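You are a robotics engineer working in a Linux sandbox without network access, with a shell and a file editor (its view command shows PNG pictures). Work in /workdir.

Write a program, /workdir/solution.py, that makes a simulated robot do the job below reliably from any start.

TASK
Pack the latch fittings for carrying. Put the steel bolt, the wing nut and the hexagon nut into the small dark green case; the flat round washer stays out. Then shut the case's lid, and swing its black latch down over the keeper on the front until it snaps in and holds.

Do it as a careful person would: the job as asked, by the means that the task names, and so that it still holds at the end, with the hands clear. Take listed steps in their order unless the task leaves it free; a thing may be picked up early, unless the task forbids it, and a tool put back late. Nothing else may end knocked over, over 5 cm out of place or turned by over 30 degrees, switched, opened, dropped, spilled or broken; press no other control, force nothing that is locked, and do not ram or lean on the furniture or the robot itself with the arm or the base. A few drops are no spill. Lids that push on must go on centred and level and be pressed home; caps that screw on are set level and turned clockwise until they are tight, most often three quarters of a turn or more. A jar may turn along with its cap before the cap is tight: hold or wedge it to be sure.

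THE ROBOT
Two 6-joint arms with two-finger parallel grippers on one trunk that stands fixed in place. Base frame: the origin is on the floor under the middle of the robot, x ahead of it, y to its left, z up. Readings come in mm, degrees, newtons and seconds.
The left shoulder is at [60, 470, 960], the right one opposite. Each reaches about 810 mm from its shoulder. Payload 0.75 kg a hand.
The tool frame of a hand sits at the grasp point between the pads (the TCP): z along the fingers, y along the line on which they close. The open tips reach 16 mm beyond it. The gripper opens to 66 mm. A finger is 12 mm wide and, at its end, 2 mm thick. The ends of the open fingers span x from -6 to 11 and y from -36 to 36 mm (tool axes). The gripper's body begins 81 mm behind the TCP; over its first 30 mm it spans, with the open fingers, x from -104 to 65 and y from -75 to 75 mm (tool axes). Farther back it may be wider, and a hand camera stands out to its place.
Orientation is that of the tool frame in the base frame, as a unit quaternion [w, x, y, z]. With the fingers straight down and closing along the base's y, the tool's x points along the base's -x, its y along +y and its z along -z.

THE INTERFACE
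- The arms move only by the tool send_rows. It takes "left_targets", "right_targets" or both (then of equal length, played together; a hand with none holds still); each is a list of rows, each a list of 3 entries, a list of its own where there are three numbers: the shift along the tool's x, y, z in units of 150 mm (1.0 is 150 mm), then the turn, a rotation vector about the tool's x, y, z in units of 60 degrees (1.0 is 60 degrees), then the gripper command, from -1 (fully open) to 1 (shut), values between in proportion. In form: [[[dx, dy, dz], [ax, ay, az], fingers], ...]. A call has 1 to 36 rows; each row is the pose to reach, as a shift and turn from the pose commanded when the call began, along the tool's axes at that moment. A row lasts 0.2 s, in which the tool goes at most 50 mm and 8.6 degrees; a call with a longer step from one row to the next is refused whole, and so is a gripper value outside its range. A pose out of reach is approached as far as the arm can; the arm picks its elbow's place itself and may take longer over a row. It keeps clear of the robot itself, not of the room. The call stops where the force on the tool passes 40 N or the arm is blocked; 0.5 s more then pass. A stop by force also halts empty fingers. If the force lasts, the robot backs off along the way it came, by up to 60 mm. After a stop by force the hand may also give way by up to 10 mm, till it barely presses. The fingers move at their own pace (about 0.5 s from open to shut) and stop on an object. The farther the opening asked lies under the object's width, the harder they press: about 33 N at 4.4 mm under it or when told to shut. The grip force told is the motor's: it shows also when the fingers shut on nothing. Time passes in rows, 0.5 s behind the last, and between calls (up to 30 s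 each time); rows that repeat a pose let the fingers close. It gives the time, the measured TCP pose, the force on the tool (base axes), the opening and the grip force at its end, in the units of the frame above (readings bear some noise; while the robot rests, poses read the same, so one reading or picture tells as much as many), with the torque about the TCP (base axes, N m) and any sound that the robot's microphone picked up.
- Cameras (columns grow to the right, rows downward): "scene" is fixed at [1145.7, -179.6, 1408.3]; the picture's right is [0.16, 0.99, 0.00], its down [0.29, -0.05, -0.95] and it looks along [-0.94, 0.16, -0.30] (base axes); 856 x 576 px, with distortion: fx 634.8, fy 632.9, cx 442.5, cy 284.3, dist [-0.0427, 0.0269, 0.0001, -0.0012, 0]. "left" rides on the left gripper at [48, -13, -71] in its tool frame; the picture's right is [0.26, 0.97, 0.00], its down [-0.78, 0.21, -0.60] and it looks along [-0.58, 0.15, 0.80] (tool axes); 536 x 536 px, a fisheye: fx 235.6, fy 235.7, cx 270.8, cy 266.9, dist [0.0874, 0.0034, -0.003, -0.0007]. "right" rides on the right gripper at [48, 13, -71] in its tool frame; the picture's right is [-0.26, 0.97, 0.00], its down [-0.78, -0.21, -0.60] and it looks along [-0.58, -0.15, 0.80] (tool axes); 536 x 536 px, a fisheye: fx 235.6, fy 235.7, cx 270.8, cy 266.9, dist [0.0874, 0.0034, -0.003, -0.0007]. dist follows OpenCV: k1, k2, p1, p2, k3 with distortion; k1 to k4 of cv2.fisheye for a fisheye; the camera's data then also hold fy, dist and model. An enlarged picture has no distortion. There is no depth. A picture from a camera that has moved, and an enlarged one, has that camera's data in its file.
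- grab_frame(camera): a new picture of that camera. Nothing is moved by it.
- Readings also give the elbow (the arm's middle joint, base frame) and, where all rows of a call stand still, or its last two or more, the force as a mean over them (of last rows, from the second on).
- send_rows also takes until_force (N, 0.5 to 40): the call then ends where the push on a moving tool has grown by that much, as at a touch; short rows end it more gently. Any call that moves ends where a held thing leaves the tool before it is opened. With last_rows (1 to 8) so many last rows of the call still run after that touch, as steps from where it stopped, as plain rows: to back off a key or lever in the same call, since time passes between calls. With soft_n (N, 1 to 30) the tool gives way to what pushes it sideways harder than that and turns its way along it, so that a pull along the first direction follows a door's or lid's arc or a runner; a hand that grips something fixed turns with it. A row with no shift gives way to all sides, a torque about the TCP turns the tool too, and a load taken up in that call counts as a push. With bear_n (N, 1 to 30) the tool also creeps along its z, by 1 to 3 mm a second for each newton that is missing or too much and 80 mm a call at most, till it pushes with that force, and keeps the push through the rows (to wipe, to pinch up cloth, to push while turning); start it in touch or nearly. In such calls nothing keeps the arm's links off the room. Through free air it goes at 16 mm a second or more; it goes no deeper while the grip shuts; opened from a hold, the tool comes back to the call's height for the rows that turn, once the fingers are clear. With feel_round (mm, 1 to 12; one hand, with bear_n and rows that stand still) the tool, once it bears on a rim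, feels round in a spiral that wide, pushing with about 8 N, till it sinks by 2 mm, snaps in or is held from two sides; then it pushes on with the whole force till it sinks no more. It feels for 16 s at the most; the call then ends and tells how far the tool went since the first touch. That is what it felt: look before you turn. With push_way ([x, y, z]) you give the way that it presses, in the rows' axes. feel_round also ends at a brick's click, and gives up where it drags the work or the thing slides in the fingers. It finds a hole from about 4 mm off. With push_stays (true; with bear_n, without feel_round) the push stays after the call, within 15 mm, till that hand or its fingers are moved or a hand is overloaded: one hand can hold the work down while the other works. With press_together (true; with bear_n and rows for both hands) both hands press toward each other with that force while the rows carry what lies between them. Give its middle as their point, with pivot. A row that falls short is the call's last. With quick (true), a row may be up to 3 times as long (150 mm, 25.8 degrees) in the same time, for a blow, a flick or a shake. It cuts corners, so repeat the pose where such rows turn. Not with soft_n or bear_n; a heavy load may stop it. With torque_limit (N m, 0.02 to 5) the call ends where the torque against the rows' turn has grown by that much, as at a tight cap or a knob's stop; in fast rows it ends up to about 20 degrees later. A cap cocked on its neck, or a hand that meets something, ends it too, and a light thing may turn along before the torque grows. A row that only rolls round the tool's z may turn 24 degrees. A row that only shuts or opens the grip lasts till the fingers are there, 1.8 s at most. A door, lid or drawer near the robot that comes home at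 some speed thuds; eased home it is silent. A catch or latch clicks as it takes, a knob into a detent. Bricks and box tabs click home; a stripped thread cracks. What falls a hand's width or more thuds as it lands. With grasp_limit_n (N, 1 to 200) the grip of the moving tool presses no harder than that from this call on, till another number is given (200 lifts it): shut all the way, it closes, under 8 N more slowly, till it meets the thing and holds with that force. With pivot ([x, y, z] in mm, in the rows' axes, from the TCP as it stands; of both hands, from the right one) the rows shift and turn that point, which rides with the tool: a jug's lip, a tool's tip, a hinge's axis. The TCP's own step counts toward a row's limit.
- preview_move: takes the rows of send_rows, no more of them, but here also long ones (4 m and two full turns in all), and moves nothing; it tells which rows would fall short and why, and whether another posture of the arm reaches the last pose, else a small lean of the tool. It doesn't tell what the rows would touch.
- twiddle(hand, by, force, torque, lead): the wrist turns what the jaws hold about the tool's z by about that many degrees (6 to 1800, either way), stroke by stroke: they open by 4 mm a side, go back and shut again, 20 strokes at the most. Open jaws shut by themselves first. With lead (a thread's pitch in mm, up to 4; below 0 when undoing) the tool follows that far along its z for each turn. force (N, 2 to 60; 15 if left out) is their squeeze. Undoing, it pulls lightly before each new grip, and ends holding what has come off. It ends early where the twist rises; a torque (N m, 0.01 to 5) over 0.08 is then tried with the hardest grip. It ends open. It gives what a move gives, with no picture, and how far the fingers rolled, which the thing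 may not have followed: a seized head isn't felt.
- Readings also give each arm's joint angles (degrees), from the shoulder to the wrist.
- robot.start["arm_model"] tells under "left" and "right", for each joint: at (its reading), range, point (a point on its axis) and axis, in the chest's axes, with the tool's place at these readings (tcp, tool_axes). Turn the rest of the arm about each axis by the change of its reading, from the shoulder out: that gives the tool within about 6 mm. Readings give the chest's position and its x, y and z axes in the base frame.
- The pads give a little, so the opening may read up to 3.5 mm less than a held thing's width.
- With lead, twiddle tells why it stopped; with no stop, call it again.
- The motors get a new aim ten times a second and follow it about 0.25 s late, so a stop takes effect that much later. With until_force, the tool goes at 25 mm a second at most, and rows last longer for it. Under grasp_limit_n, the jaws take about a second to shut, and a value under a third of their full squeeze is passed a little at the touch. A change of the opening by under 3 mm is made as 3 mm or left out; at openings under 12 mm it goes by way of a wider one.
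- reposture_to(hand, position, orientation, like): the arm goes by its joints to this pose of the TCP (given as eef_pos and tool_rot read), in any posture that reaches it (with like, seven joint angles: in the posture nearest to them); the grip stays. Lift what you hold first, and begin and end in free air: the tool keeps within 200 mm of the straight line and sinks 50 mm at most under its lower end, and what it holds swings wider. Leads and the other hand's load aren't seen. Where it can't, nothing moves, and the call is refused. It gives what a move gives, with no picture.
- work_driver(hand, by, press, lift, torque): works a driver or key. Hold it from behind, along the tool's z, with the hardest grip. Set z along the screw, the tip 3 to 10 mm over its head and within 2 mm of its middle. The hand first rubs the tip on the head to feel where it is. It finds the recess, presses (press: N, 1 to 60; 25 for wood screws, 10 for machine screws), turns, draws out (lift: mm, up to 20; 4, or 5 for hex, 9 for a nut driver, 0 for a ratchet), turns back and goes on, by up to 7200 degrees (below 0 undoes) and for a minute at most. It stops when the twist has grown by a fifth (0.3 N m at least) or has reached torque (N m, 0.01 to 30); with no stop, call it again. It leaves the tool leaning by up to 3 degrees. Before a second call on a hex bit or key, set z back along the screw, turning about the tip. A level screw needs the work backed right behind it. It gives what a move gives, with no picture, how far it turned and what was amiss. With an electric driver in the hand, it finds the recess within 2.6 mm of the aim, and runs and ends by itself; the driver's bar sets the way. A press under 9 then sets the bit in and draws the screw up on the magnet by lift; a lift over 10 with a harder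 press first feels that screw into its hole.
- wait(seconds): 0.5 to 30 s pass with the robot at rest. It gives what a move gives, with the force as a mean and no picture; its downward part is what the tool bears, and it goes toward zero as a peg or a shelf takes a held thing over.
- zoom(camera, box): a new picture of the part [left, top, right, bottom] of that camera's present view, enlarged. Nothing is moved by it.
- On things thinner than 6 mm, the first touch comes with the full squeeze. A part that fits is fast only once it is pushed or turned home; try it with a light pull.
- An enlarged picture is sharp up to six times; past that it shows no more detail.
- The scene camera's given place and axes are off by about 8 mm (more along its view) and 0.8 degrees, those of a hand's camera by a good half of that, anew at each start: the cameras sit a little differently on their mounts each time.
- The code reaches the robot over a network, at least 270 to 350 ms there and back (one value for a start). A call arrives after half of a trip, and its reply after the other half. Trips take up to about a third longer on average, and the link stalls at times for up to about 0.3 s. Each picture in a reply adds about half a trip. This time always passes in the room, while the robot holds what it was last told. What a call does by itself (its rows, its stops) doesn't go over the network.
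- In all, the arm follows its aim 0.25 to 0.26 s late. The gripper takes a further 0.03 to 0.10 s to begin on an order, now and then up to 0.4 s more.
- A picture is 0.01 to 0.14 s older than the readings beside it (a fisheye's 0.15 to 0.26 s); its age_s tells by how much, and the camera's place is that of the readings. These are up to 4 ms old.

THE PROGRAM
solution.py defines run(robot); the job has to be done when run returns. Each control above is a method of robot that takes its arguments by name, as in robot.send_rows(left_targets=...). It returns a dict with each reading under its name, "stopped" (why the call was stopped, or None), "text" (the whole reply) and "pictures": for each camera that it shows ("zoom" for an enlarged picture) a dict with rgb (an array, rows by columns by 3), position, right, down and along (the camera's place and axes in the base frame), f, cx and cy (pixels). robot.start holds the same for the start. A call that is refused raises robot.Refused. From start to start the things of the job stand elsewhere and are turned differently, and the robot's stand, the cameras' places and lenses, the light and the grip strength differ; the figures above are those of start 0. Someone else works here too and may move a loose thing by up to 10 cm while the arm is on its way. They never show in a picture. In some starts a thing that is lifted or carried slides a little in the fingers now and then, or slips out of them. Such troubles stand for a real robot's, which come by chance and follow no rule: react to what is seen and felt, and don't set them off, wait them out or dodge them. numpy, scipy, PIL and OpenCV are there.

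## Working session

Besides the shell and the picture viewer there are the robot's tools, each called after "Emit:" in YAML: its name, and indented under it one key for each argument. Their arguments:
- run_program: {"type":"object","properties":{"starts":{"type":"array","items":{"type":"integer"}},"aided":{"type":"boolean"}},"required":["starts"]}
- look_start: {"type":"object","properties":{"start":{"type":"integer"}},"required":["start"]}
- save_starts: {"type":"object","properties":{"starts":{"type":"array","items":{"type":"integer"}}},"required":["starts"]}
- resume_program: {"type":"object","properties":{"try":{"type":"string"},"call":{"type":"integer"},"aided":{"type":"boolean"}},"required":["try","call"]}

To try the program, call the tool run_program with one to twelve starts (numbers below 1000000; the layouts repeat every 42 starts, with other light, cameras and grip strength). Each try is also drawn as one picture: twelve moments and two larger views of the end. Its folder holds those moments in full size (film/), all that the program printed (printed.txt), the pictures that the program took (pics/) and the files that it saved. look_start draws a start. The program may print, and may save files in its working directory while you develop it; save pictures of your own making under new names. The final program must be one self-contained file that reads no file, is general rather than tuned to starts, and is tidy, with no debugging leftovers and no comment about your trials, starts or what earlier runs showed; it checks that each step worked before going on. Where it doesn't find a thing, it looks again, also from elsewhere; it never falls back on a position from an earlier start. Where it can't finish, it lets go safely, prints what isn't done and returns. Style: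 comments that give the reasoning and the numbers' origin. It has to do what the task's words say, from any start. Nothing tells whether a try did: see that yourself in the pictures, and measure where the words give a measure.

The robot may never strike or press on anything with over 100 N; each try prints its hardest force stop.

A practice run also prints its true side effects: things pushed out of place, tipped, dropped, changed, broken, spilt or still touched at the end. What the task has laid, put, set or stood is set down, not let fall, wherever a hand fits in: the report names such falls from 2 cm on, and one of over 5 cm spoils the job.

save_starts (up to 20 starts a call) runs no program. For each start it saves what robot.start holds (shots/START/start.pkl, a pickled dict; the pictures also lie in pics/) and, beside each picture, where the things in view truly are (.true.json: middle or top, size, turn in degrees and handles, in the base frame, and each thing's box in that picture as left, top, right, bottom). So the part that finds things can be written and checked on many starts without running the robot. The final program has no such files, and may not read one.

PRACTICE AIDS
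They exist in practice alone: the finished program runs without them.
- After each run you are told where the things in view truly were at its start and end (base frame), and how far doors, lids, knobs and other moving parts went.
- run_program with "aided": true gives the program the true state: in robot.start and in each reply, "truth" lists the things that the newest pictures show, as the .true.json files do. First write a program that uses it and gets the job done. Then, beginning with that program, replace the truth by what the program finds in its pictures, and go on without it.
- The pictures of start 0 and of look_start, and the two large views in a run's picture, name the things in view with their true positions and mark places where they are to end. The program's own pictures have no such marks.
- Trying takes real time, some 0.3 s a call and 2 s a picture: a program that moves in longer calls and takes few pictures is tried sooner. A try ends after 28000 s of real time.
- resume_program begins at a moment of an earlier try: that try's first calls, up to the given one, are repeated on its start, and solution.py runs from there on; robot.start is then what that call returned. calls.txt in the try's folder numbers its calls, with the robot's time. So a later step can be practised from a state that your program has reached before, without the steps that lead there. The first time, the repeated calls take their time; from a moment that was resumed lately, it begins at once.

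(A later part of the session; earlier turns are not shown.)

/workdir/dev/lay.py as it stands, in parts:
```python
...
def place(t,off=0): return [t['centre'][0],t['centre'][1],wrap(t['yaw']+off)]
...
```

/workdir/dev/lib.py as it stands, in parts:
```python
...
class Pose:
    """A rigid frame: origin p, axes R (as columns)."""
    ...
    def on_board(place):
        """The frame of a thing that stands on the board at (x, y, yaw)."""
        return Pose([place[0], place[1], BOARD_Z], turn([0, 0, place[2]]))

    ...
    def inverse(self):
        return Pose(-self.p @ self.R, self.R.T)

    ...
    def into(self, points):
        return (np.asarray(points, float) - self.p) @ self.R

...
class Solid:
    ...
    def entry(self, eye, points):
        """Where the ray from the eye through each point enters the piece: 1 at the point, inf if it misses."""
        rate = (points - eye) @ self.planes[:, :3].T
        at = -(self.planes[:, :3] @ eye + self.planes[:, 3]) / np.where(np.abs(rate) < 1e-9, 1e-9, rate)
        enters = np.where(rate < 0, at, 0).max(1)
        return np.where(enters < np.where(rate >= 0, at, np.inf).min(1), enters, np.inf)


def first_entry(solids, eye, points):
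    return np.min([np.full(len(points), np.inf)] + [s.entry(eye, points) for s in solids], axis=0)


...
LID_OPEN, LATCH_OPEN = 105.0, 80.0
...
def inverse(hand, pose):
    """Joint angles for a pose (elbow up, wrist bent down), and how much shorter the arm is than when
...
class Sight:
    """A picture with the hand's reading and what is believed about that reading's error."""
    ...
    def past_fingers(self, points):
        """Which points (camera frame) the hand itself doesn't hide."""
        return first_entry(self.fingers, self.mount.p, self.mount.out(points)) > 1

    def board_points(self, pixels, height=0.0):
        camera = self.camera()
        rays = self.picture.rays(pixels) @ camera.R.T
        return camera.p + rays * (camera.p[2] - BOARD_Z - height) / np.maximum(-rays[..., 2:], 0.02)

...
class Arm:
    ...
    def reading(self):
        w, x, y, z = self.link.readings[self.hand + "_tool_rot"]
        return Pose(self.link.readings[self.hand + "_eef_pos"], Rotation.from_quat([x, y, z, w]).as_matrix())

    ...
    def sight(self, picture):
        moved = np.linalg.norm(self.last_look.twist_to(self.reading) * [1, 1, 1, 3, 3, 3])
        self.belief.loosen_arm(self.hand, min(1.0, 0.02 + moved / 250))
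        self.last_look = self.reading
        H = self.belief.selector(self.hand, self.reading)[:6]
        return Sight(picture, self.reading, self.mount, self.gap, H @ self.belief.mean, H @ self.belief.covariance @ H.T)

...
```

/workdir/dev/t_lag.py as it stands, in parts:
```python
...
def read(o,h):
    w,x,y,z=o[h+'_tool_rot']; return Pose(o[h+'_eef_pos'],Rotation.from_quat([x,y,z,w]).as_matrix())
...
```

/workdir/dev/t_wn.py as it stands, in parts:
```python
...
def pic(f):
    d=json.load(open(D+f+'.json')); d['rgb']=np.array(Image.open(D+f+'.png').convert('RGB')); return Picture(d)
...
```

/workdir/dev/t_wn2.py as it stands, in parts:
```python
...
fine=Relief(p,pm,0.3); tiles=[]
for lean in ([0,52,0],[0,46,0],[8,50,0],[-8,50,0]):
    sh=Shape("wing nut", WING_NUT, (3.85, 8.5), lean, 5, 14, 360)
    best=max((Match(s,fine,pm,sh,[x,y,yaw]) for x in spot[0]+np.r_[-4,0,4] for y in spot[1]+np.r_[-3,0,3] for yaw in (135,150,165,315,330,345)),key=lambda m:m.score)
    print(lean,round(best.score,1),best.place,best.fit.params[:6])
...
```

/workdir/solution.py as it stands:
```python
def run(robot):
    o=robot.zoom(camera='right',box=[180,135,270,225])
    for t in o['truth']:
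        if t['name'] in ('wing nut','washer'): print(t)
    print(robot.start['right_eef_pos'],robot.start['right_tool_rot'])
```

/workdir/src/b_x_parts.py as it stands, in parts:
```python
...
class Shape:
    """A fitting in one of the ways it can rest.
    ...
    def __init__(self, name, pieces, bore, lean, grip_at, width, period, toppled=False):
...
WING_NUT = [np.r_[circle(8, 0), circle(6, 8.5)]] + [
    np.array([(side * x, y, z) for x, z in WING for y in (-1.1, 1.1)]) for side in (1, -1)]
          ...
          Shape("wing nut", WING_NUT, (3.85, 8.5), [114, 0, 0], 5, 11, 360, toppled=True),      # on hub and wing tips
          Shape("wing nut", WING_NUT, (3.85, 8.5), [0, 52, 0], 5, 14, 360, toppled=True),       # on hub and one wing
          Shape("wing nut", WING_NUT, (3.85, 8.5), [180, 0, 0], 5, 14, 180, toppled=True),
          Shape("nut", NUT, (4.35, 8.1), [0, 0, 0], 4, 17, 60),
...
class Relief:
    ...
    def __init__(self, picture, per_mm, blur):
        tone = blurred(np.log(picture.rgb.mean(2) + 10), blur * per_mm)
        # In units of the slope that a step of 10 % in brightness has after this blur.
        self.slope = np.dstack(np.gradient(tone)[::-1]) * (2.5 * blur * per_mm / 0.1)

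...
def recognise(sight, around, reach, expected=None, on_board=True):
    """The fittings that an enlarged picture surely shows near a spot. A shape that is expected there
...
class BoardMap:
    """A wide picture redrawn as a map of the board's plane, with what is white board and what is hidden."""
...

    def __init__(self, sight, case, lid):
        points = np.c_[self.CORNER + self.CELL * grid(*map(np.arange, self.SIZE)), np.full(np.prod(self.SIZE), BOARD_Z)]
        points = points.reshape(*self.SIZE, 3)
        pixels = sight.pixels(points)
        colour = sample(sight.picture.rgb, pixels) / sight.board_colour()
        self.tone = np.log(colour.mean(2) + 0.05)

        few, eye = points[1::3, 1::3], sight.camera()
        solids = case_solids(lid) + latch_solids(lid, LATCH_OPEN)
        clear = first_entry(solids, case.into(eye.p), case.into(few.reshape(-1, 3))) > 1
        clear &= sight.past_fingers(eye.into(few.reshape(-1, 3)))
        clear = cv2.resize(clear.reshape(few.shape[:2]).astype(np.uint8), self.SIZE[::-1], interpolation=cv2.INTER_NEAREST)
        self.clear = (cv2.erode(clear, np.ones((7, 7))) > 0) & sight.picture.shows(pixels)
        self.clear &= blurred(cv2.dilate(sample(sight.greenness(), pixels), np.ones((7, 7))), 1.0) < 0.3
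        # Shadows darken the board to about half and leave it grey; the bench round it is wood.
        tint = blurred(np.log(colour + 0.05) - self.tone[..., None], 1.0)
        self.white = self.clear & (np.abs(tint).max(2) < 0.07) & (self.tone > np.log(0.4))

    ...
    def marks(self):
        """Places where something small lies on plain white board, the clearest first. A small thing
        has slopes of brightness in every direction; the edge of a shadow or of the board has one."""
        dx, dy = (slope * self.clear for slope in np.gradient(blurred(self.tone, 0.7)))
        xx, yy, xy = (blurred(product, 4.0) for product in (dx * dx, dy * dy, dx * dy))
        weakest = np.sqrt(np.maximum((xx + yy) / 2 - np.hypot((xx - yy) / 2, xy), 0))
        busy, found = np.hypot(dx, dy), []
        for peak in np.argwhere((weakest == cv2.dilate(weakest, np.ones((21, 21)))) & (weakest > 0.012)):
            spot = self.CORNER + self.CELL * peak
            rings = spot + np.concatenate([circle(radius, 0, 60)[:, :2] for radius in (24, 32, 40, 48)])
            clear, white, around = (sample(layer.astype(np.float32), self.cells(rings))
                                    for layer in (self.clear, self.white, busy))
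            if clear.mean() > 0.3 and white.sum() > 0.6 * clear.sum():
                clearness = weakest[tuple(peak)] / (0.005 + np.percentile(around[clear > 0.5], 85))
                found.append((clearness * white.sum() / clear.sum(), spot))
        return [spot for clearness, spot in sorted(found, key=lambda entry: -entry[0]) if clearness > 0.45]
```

View /workdir/pics/m.png

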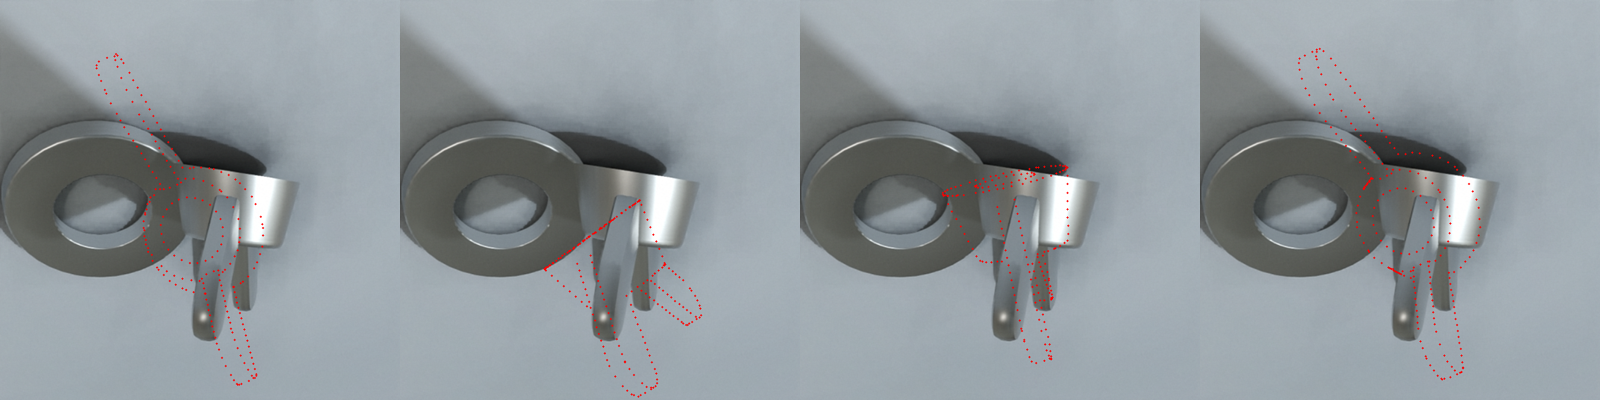

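```bash
cd /workdir && python - <<'EOF'
s=open('dev/t_wn2.py').read()
s=s.replace("for yaw in (135,150,165,315,330,345)","for yaw in (290,300,310)").replace("spot[0]+np.r_[-4,0,4] for y in spot[1]+np.r_[-3,0,3]","spot[0]+np.r_[-8,-6,-4,-2,0] for y in spot[1]+np.r_[2,4,6,8,10]").replace("[0,46,0],[8,50,0],[-8,50,0]","[0,46,0],[12,48,0],[-12,48,0]")
open('dev/t_wn2.py','w').write(s)
EOF
python dev/t_wn2.py | head -7
```

```text
washer 5.49584984833834 [ 596.  -212.5   -1.3] [-0.1  0.1  5.  -0.9 -0.8  0. ]
washer 5.4970046799810275 [ 596.1 -212.6   -1.9] [-0.1  0.1  4.5 -1.2 -1.1  0. ]
washer 5.440762751463111 [ 596.2 -212.6   -2.1] [-0.1  0.1  4.4 -1.3 -1.3  0. ]
[0, 52, 0] 3.2 [ 605.6 -198.9  290.6] [-0.1  0.1  4.6 -0.8 -1.1  0. ]
[0, 46, 0] 1.5 [ 605.8 -199.5  290.4] [-0.1  0.1  4.1 -1.4 -1.2  0. ]
[12, 48, 0] 4.5 [ 603.8 -200.2  308.2] [-0.1  0.1  4.6 -1.5 -1.   0. ]
[-12, 48, 0] 0.9 [ 604.4 -199.   287.6] [-0.1  0.1  4.7 -1.2 -1.2  0. ]
```

View /workdir/pics/m.png

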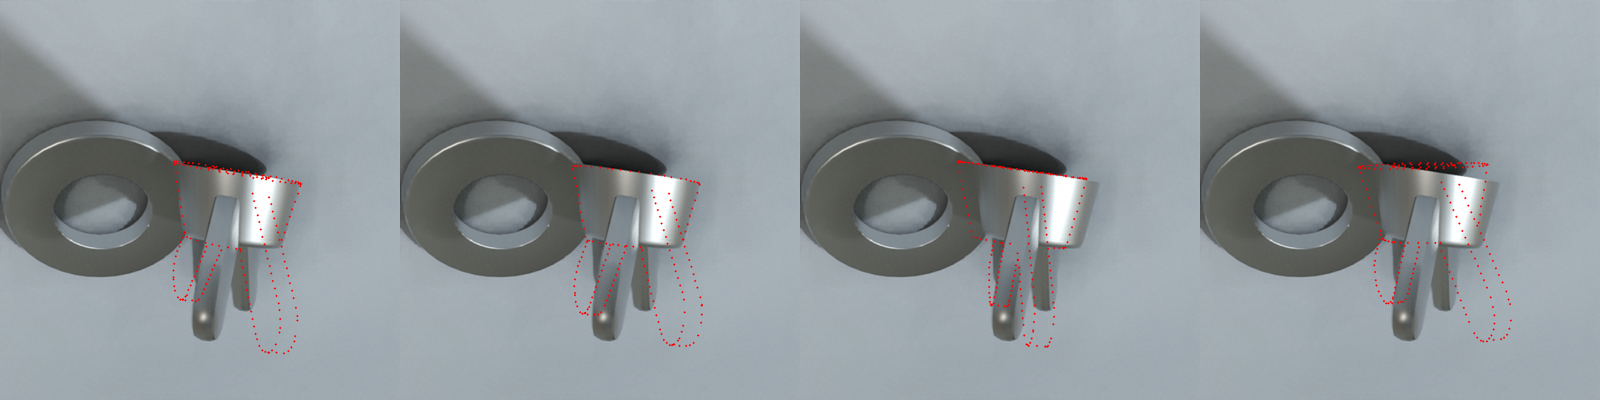

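```bash
cd /workdir && python - <<'EOF'
p='src/b_x_parts.py'; s=open(p).read()
s=s.replace('''          Shape("wing nut", WING_NUT, (3.85, 8.5), [0, 52, 0], 5, 14, 360, toppled=True),       # on hub and one wing
''','')
s=s.replace('''    def __init__(self, sight, case, lid):
        points = np.c_''','''    def __init__(self, sight, case, lid, known=()):
        points = np.c_''')
s=s.replace('''        clear &= sight.past_fingers(eye.into(few.reshape(-1, 3)))
''','''        clear &= sight.past_fingers(eye.into(few.reshape(-1, 3)))
        for part in known:
            clear &= first_entry(part.shape.solids, part.frame.into(eye.p), part.frame.into(few.reshape(-1, 3))) > 1
''')
s=s.replace('''        return [spot for clearness, spot in sorted(found, key=lambda entry: -entry[0]) if clearness > 0.45]''','''        return sorted((entry for entry in found if entry[0] > 0.45), key=lambda entry: -entry[0])''')
open(p,'w').write(s)
EOF
cat src/*.py > dev/lib.py; cat > dev/t_lump.py <<'EOF'
exec(open('/workdir/dev/t_wn.py').read().split('tiles=[]')[0])
import glob,time
fs=sorted(f.split('/')[-1][:-4] for f in glob.glob(D+'*.png'))
case=Pose.on_board([408,-10,-10]); wide=None
for f in fs:
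    if 'scene' in f: continue
    if not f.endswith('zoom'):
        wide=pic(f); hand=f[4:]; continue
    if int(f[:3])<90 or 190<int(f[:3])<222: continue
    MM=M if hand=='right' else Pose([48,-13,-71],Rotation.from_matrix(np.array([[0.26,0.97,0],[-0.78,0.21,-0.60],[-0.58,0.15,0.80]]).T).as_matrix())
    p=pic(f); reading=wide.told@MM.inverse(); s=Sight(p,reading,reading.inverse()@p.told,66,np.zeros(6),cov)
    spot=s.board_points(p.size/2,5)[:2]
    found=recognise(s,spot,28); t=time.time()
    mk=BoardMap(s,case,LID_OPEN,found).marks()
    print(f,spot,[(m.name,m.place[:2]) for m in found],[(round(c,1),q) for c,q in mk[:3]],round(time.time()-t,1))
EOF
python dev/t_lump.py 2>&1 | sed 's/np.float[0-9]*//g; s/array//g'
```

```text
097_zoom [ 522.2 -435.9] [] [((2.5), ([ 486., -401.])), ((1.9), ([ 514.5, -450.5]))] 0.2
098_zoom [ 536.2 -186.7] [] [((5.4), ([ 664.5, -200. ])), ((2.4), ([ 607.5, -198.5])), ((1.4), ([ 624., -245.]))] 0.2
103_zoom [607.1 287.6] [] [((10.0), ([693., 223.])), ((1.4), ([613.5, 277. ])), ((0.6), ([652.5, 328. ]))] 0.2
104_zoom [407.4 468.1] [] [((1.4), ([606., 274.])), ((1.0), ([337.5, 302.5])), ((0.8), ([396., 316.]))] 0.2
105_zoom [721.4 384.2] [] [((0.6), ([652.5, 328. ])), ((0.5), ([706.5, 284.5]))] 0.2
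106_zoom [711.6 293.8] [] [((9.6), ([693., 223.])), ((1.3), ([613.5, 277. ])), ((0.6), ([652.5, 328. ]))] 0.2
108_zoom [642.3 335.4] [] [((7.5), ([693. , 224.5])), ((1.1), ([615. , 278.5])), ((0.6), ([652.5, 328. ]))] 0.2
112_zoom [ 623.8 -187.8] [('washer', ([ 603.2, -190.1]))] [((10.3), ([ 633. , -174.5]))] 0.2
114_zoom [511.7 -11.7] [] [((1.1), ([439.5, -95. ]))] 0.2
115_zoom [ 625.8 -307.8] [] [((1.4), ([ 636., -290.])), ((1.3), ([ 744., -281.])), ((0.9), ([ 744. , -354.5]))] 0.2
116_zoom [ 734.5 -371.1] [] [((1.4), ([ 744., -281.])), ((1.0), ([ 636., -290.])), ((0.9), ([ 744. , -354.5]))] 0.2
120_zoom [ 487.8 -142.2] [('bolt', ([461. , -99.7]))] [((1.0), ([ 531. , -135.5])), ((0.6), ([ 558., -155.]))] 0.3
121_zoom [ 491.5 -140.2] [] [((0.9), ([453., -92.])), ((0.9), ([ 531. , -135.5])), ((0.6), ([ 556.5, -153.5]))] 0.2
122_zoom [ 504.7 -132.9] [] [((10.7), ([621. ,  59.5])), ((1.0), ([454.5, -90.5])), ((0.9), ([ 531. , -135.5]))] 0.2
123_zoom [534.3 396.1] [] [((0.8), ([489. , 320.5]))] 0.2
128_zoom [417.8  84. ] [] [((3.1), ([346.5,  95.5])), ((1.0), ([423. , 101.5])), ((0.5), ([414.,  70.]))] 0.2
129_zoom [428.8 260.3] [] [((0.7), ([430.5, 259. ])), ((0.7), ([501., 361.])), ((0.7), ([481.5, 352. ]))] 0.2
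130_zoom [407.2  67.5] [] [((1.0), ([423. , 101.5])), ((0.5), ([414. ,  71.5]))] 0.2
144_zoom [551.1  77.9] [] [((2.0), ([565.5, 100. ])), ((0.7), ([514.5, 131.5]))] 0.2
145_zoom [497.7 110.4] [] [((0.8), ([514.5, 131.5])), ((0.7), ([565.5, 100. ])), ((0.6), ([472.5, 152.5]))] 0.2
146_zoom [753.3 298.3] [] [((5.3), ([690. , 233.5])), ((0.7), ([739.5, 289. ]))] 0.2
147_zoom [494.6  69. ] [] [((0.9), ([564. ,  98.5])), ((0.9), ([420. , 143.5])), ((0.7), ([514.5, 131.5]))] 0.2
148_zoom [463.1 141.9] [] [((0.8), ([420. , 143.5])), ((0.7), ([514.5, 131.5])), ((0.6), ([472.5, 152.5]))] 0.2
153_zoom [ 512.4 -247.4] [] [((2.1), ([ 514.5, -252.5])), ((0.5), ([ 568.5, -311. ]))] 0.2
154_zoom [416.8 -91.3] [] [((0.6), ([ 432. , -105.5]))] 0.2
161_zoom [ 495.4 -198.4] [] [] 0.2
162_zoom [608.3 298.6] [] [((13.2), ([687. , 227.5])), ((0.8), ([660., 337.])), ((0.7), ([717. , 290.5]))] 0.2
163_zoom [718.3 315.1] [] [((13.4), ([687. , 227.5])), ((0.7), ([660., 337.])), ((0.7), ([718.5, 290.5]))] 0.2
164_zoom [656.8 362.5] [] [((10.6), ([688.5, 229. ])), ((0.8), ([720. , 290.5])), ((0.7), ([658.5, 337. ]))] 0.2
165_zoom [510.  388.5] [] [((9.6), ([687. , 227.5])), ((0.8), ([346.5, 313. ])), ((0.8), ([721.5, 292. ]))] 0.2
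166_zoom [350.3  74.1] [] [((0.5), ([357. ,  68.5]))] 0.2
170_zoom [371.  -38.4] [] [((1.1), ([ 613.5, -435.5])), ((0.5), ([ 615., -323.]))] 0.2
171_zoom [379.8 259.1] [] [((0.9), ([391.5, 260.5])), ((0.9), ([346.5, 248.5])), ((0.8), ([429., 262.]))] 0.2
172_zoom [646.1 304.4] [] [((8.9), ([702., 220.])), ((1.8), ([723. , 275.5])), ((0.7), ([655.5, 310. ]))] 0.2
173_zoom [733.2 276.2] [] [((9.5), ([702., 220.])), ((2.5), ([723. , 275.5])), ((0.7), ([655.5, 310. ]))] 0.2
174_zoom [715.8 365.3] [] [((0.9), ([723. , 275.5])), ((0.7), ([655.5, 310. ]))] 0.2
175_zoom [500.2 297.3] [] [((0.5), ([432., 262.]))] 0.2
176_zoom [420.8 258.8] [] [((1.0), ([391.5, 259. ])), ((0.7), ([429., 262.]))] 0.2
181_zoom [ 716.  -278.6] [] [((3.2), ([ 723., -275.])), ((2.8), ([ 615. , -177.5])), ((1.2), ([ 718.5, -336.5]))] 0.2
182_zoom [ 711.4 -340.8] [] [((3.0), ([ 723., -275.])), ((1.1), ([ 609. , -291.5])), ((1.0), ([ 718.5, -336.5]))] 0.2
183_zoom [ 598.2 -294.4] [] [((3.3), ([ 723., -275.])), ((3.2), ([ 592.5, -200. ])), ((1.1), ([ 610.5, -290. ]))] 0.2
186_zoom [536.5  -2. ] [] [] 0.2
187_zoom [ 761.3 -306.6] [] [((2.3), ([ 768., -272.])), ((1.7), ([ 660. , -285.5])), ((1.3), ([ 763.5, -363.5]))] 0.2
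188_zoom [ 655.1 -313.9] [] [((2.3), ([ 768., -272.])), ((1.7), ([ 660. , -285.5])), ((1.3), ([ 763.5, -365. ]))] 0.2
189_zoom [530.5 322.6] [] [((0.6), ([438. , 314.5]))] 0.2
225_zoom [605.2 285.7] [] [((1.4), ([613.5, 275.5])), ((0.7), ([652.5, 326.5]))] 0.2
226_zoom [395.9 469.1] [] [((0.9), ([396. , 314.5])), ((0.7), ([508.5, 316. ])), ((0.7), ([336. , 302.5]))] 0.2
227_zoom [383.  286.2] [] [((0.6), ([396. , 314.5])), ((0.5), ([393. , 278.5])), ((0.5), ([429. , 278.5]))] 0.2
228_zoom [723.1 383.7] [] [((0.6), ([652.5, 326.5]))] 0.2
229_zoom [642.8 333.6] [] [((1.3), ([615., 277.])), ((0.6), ([652.5, 326.5])), ((0.5), ([733.5, 374.5]))] 0.2
234_zoom [512.6 -11.9] [] [((1.2), ([439.5, -95. ]))] 0.2
235_zoom [ 622.  -306.8] [] [((1.3), ([ 634.5, -290. ])), ((1.3), ([ 741., -353.])), ((1.2), ([ 741. , -285.5]))] 0.2
236_zoom [ 732.1 -369.6] [] [((1.2), ([ 741. , -285.5])), ((1.2), ([ 741., -353.])), ((1.1), ([ 633., -290.]))] 0.2
237_zoom [435.2 -77. ] [] [((0.6), ([439.5, -95. ])), ((0.5), ([ 393., -128.])), ((0.5), ([ 364.5, -114.5]))] 0.2
```

```bash
cd /workdir && ls src dev runs | head -150 && wc -l src/* && cat dev/final.sh dev/build.sh
```

```text
dev:
_snap.py
armerr.pkl
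armerr.py
armfit.py
band.pkl
base.py
bench.pkl
bench0.pkl
build.sh
calls.py
casefit.pkl
devlog.py
ds.py
exp1.py
exp10.py
exp11.py
exp12.py
exp13.py
exp14.py
exp15.py
exp16.py
exp17.py
exp2.py
exp20.py
exp3.py
exp4.py
exp5.py
exp6.py
exp7.py
exp8.py
exp9.py
final.sh
final_v1.py
fitcase.py
fitfinger.py
full.py
geo.py
grid.py
inject.py
lag.npy
lag2.py
lag3.py
latchm.py
lay.py
lib.py
m0.png
m1.png
miss.png
mont.py
n.sh
probe.py
probe_t.py
rows.py
show.png
show_fits.py
snap.py
stiff.py
stiff2.py
t_all.py
t_all.txt
t_axis.py
t_band.py
t_bench.py
t_case.py
t_close.py
t_close2.py
t_dims.py
t_edge.py
t_false.py
t_fitvar.py
t_fp.py
t_fp2.py
t_fp3.py
t_hold.py
t_hook.py
t_lag.py
t_lid.py
t_lump.py
t_marks.py
t_match.py
t_miss.py
t_plan.py
t_rip.py
t_show.py
t_sq.py
t_sq2.py
t_stall.py
t_stop.py
t_stop2.py
t_top.py
t_white.py
t_wn.py
t_wn2.py
table.py
verdict.py
zooms.py

runs:
002_start1
005_start21
006_start13
006_start26
006_start38
007_start0
008_start17
008_start23
008_start4
009_start23
010_start19
010_start23
011_start19
011_start23
012_start13
012_start23
013_start101
013_start102
013_start103
013_start104
014_start101
014_start102
014_start103
015_start23
016_start23
017_start23
018_start23
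019_start23
020_start23
021_start10
021_start13
021_start22
021_start25
021_start3
021_start32
021_start33
021_start8
022_start0
023_start0
023_start38
024_start13
024_start21
024_start38
024_start9
025_start38
026_start38
027_start38
028_start38
029_start38
030_start38
031_start1
   13 src/a_doc.txt
  243 src/a_geometry.py
  223 src/b_vision.py
  248 src/b_x_parts.py
  136 src/c_room.py
  177 src/c_x_plan.py
   79 src/c_y_close.py
  218 src/d_robot.py
  416 src/e_job.py
   95 src/f_close.py
   16 src/g_main.py
 1864 total
#!/bin/sh
cd /workdir && (cat src/a_doc.txt; cat src/*.py | grep -v '^ *note(') > solution.py && python -c "import ast;ast.parse(open('solution.py').read())"
#!/bin/sh
cd /workdir && cat src/*.py "$@" > solution.py && python -c "import ast;ast.parse(open('solution.py').read())"
```

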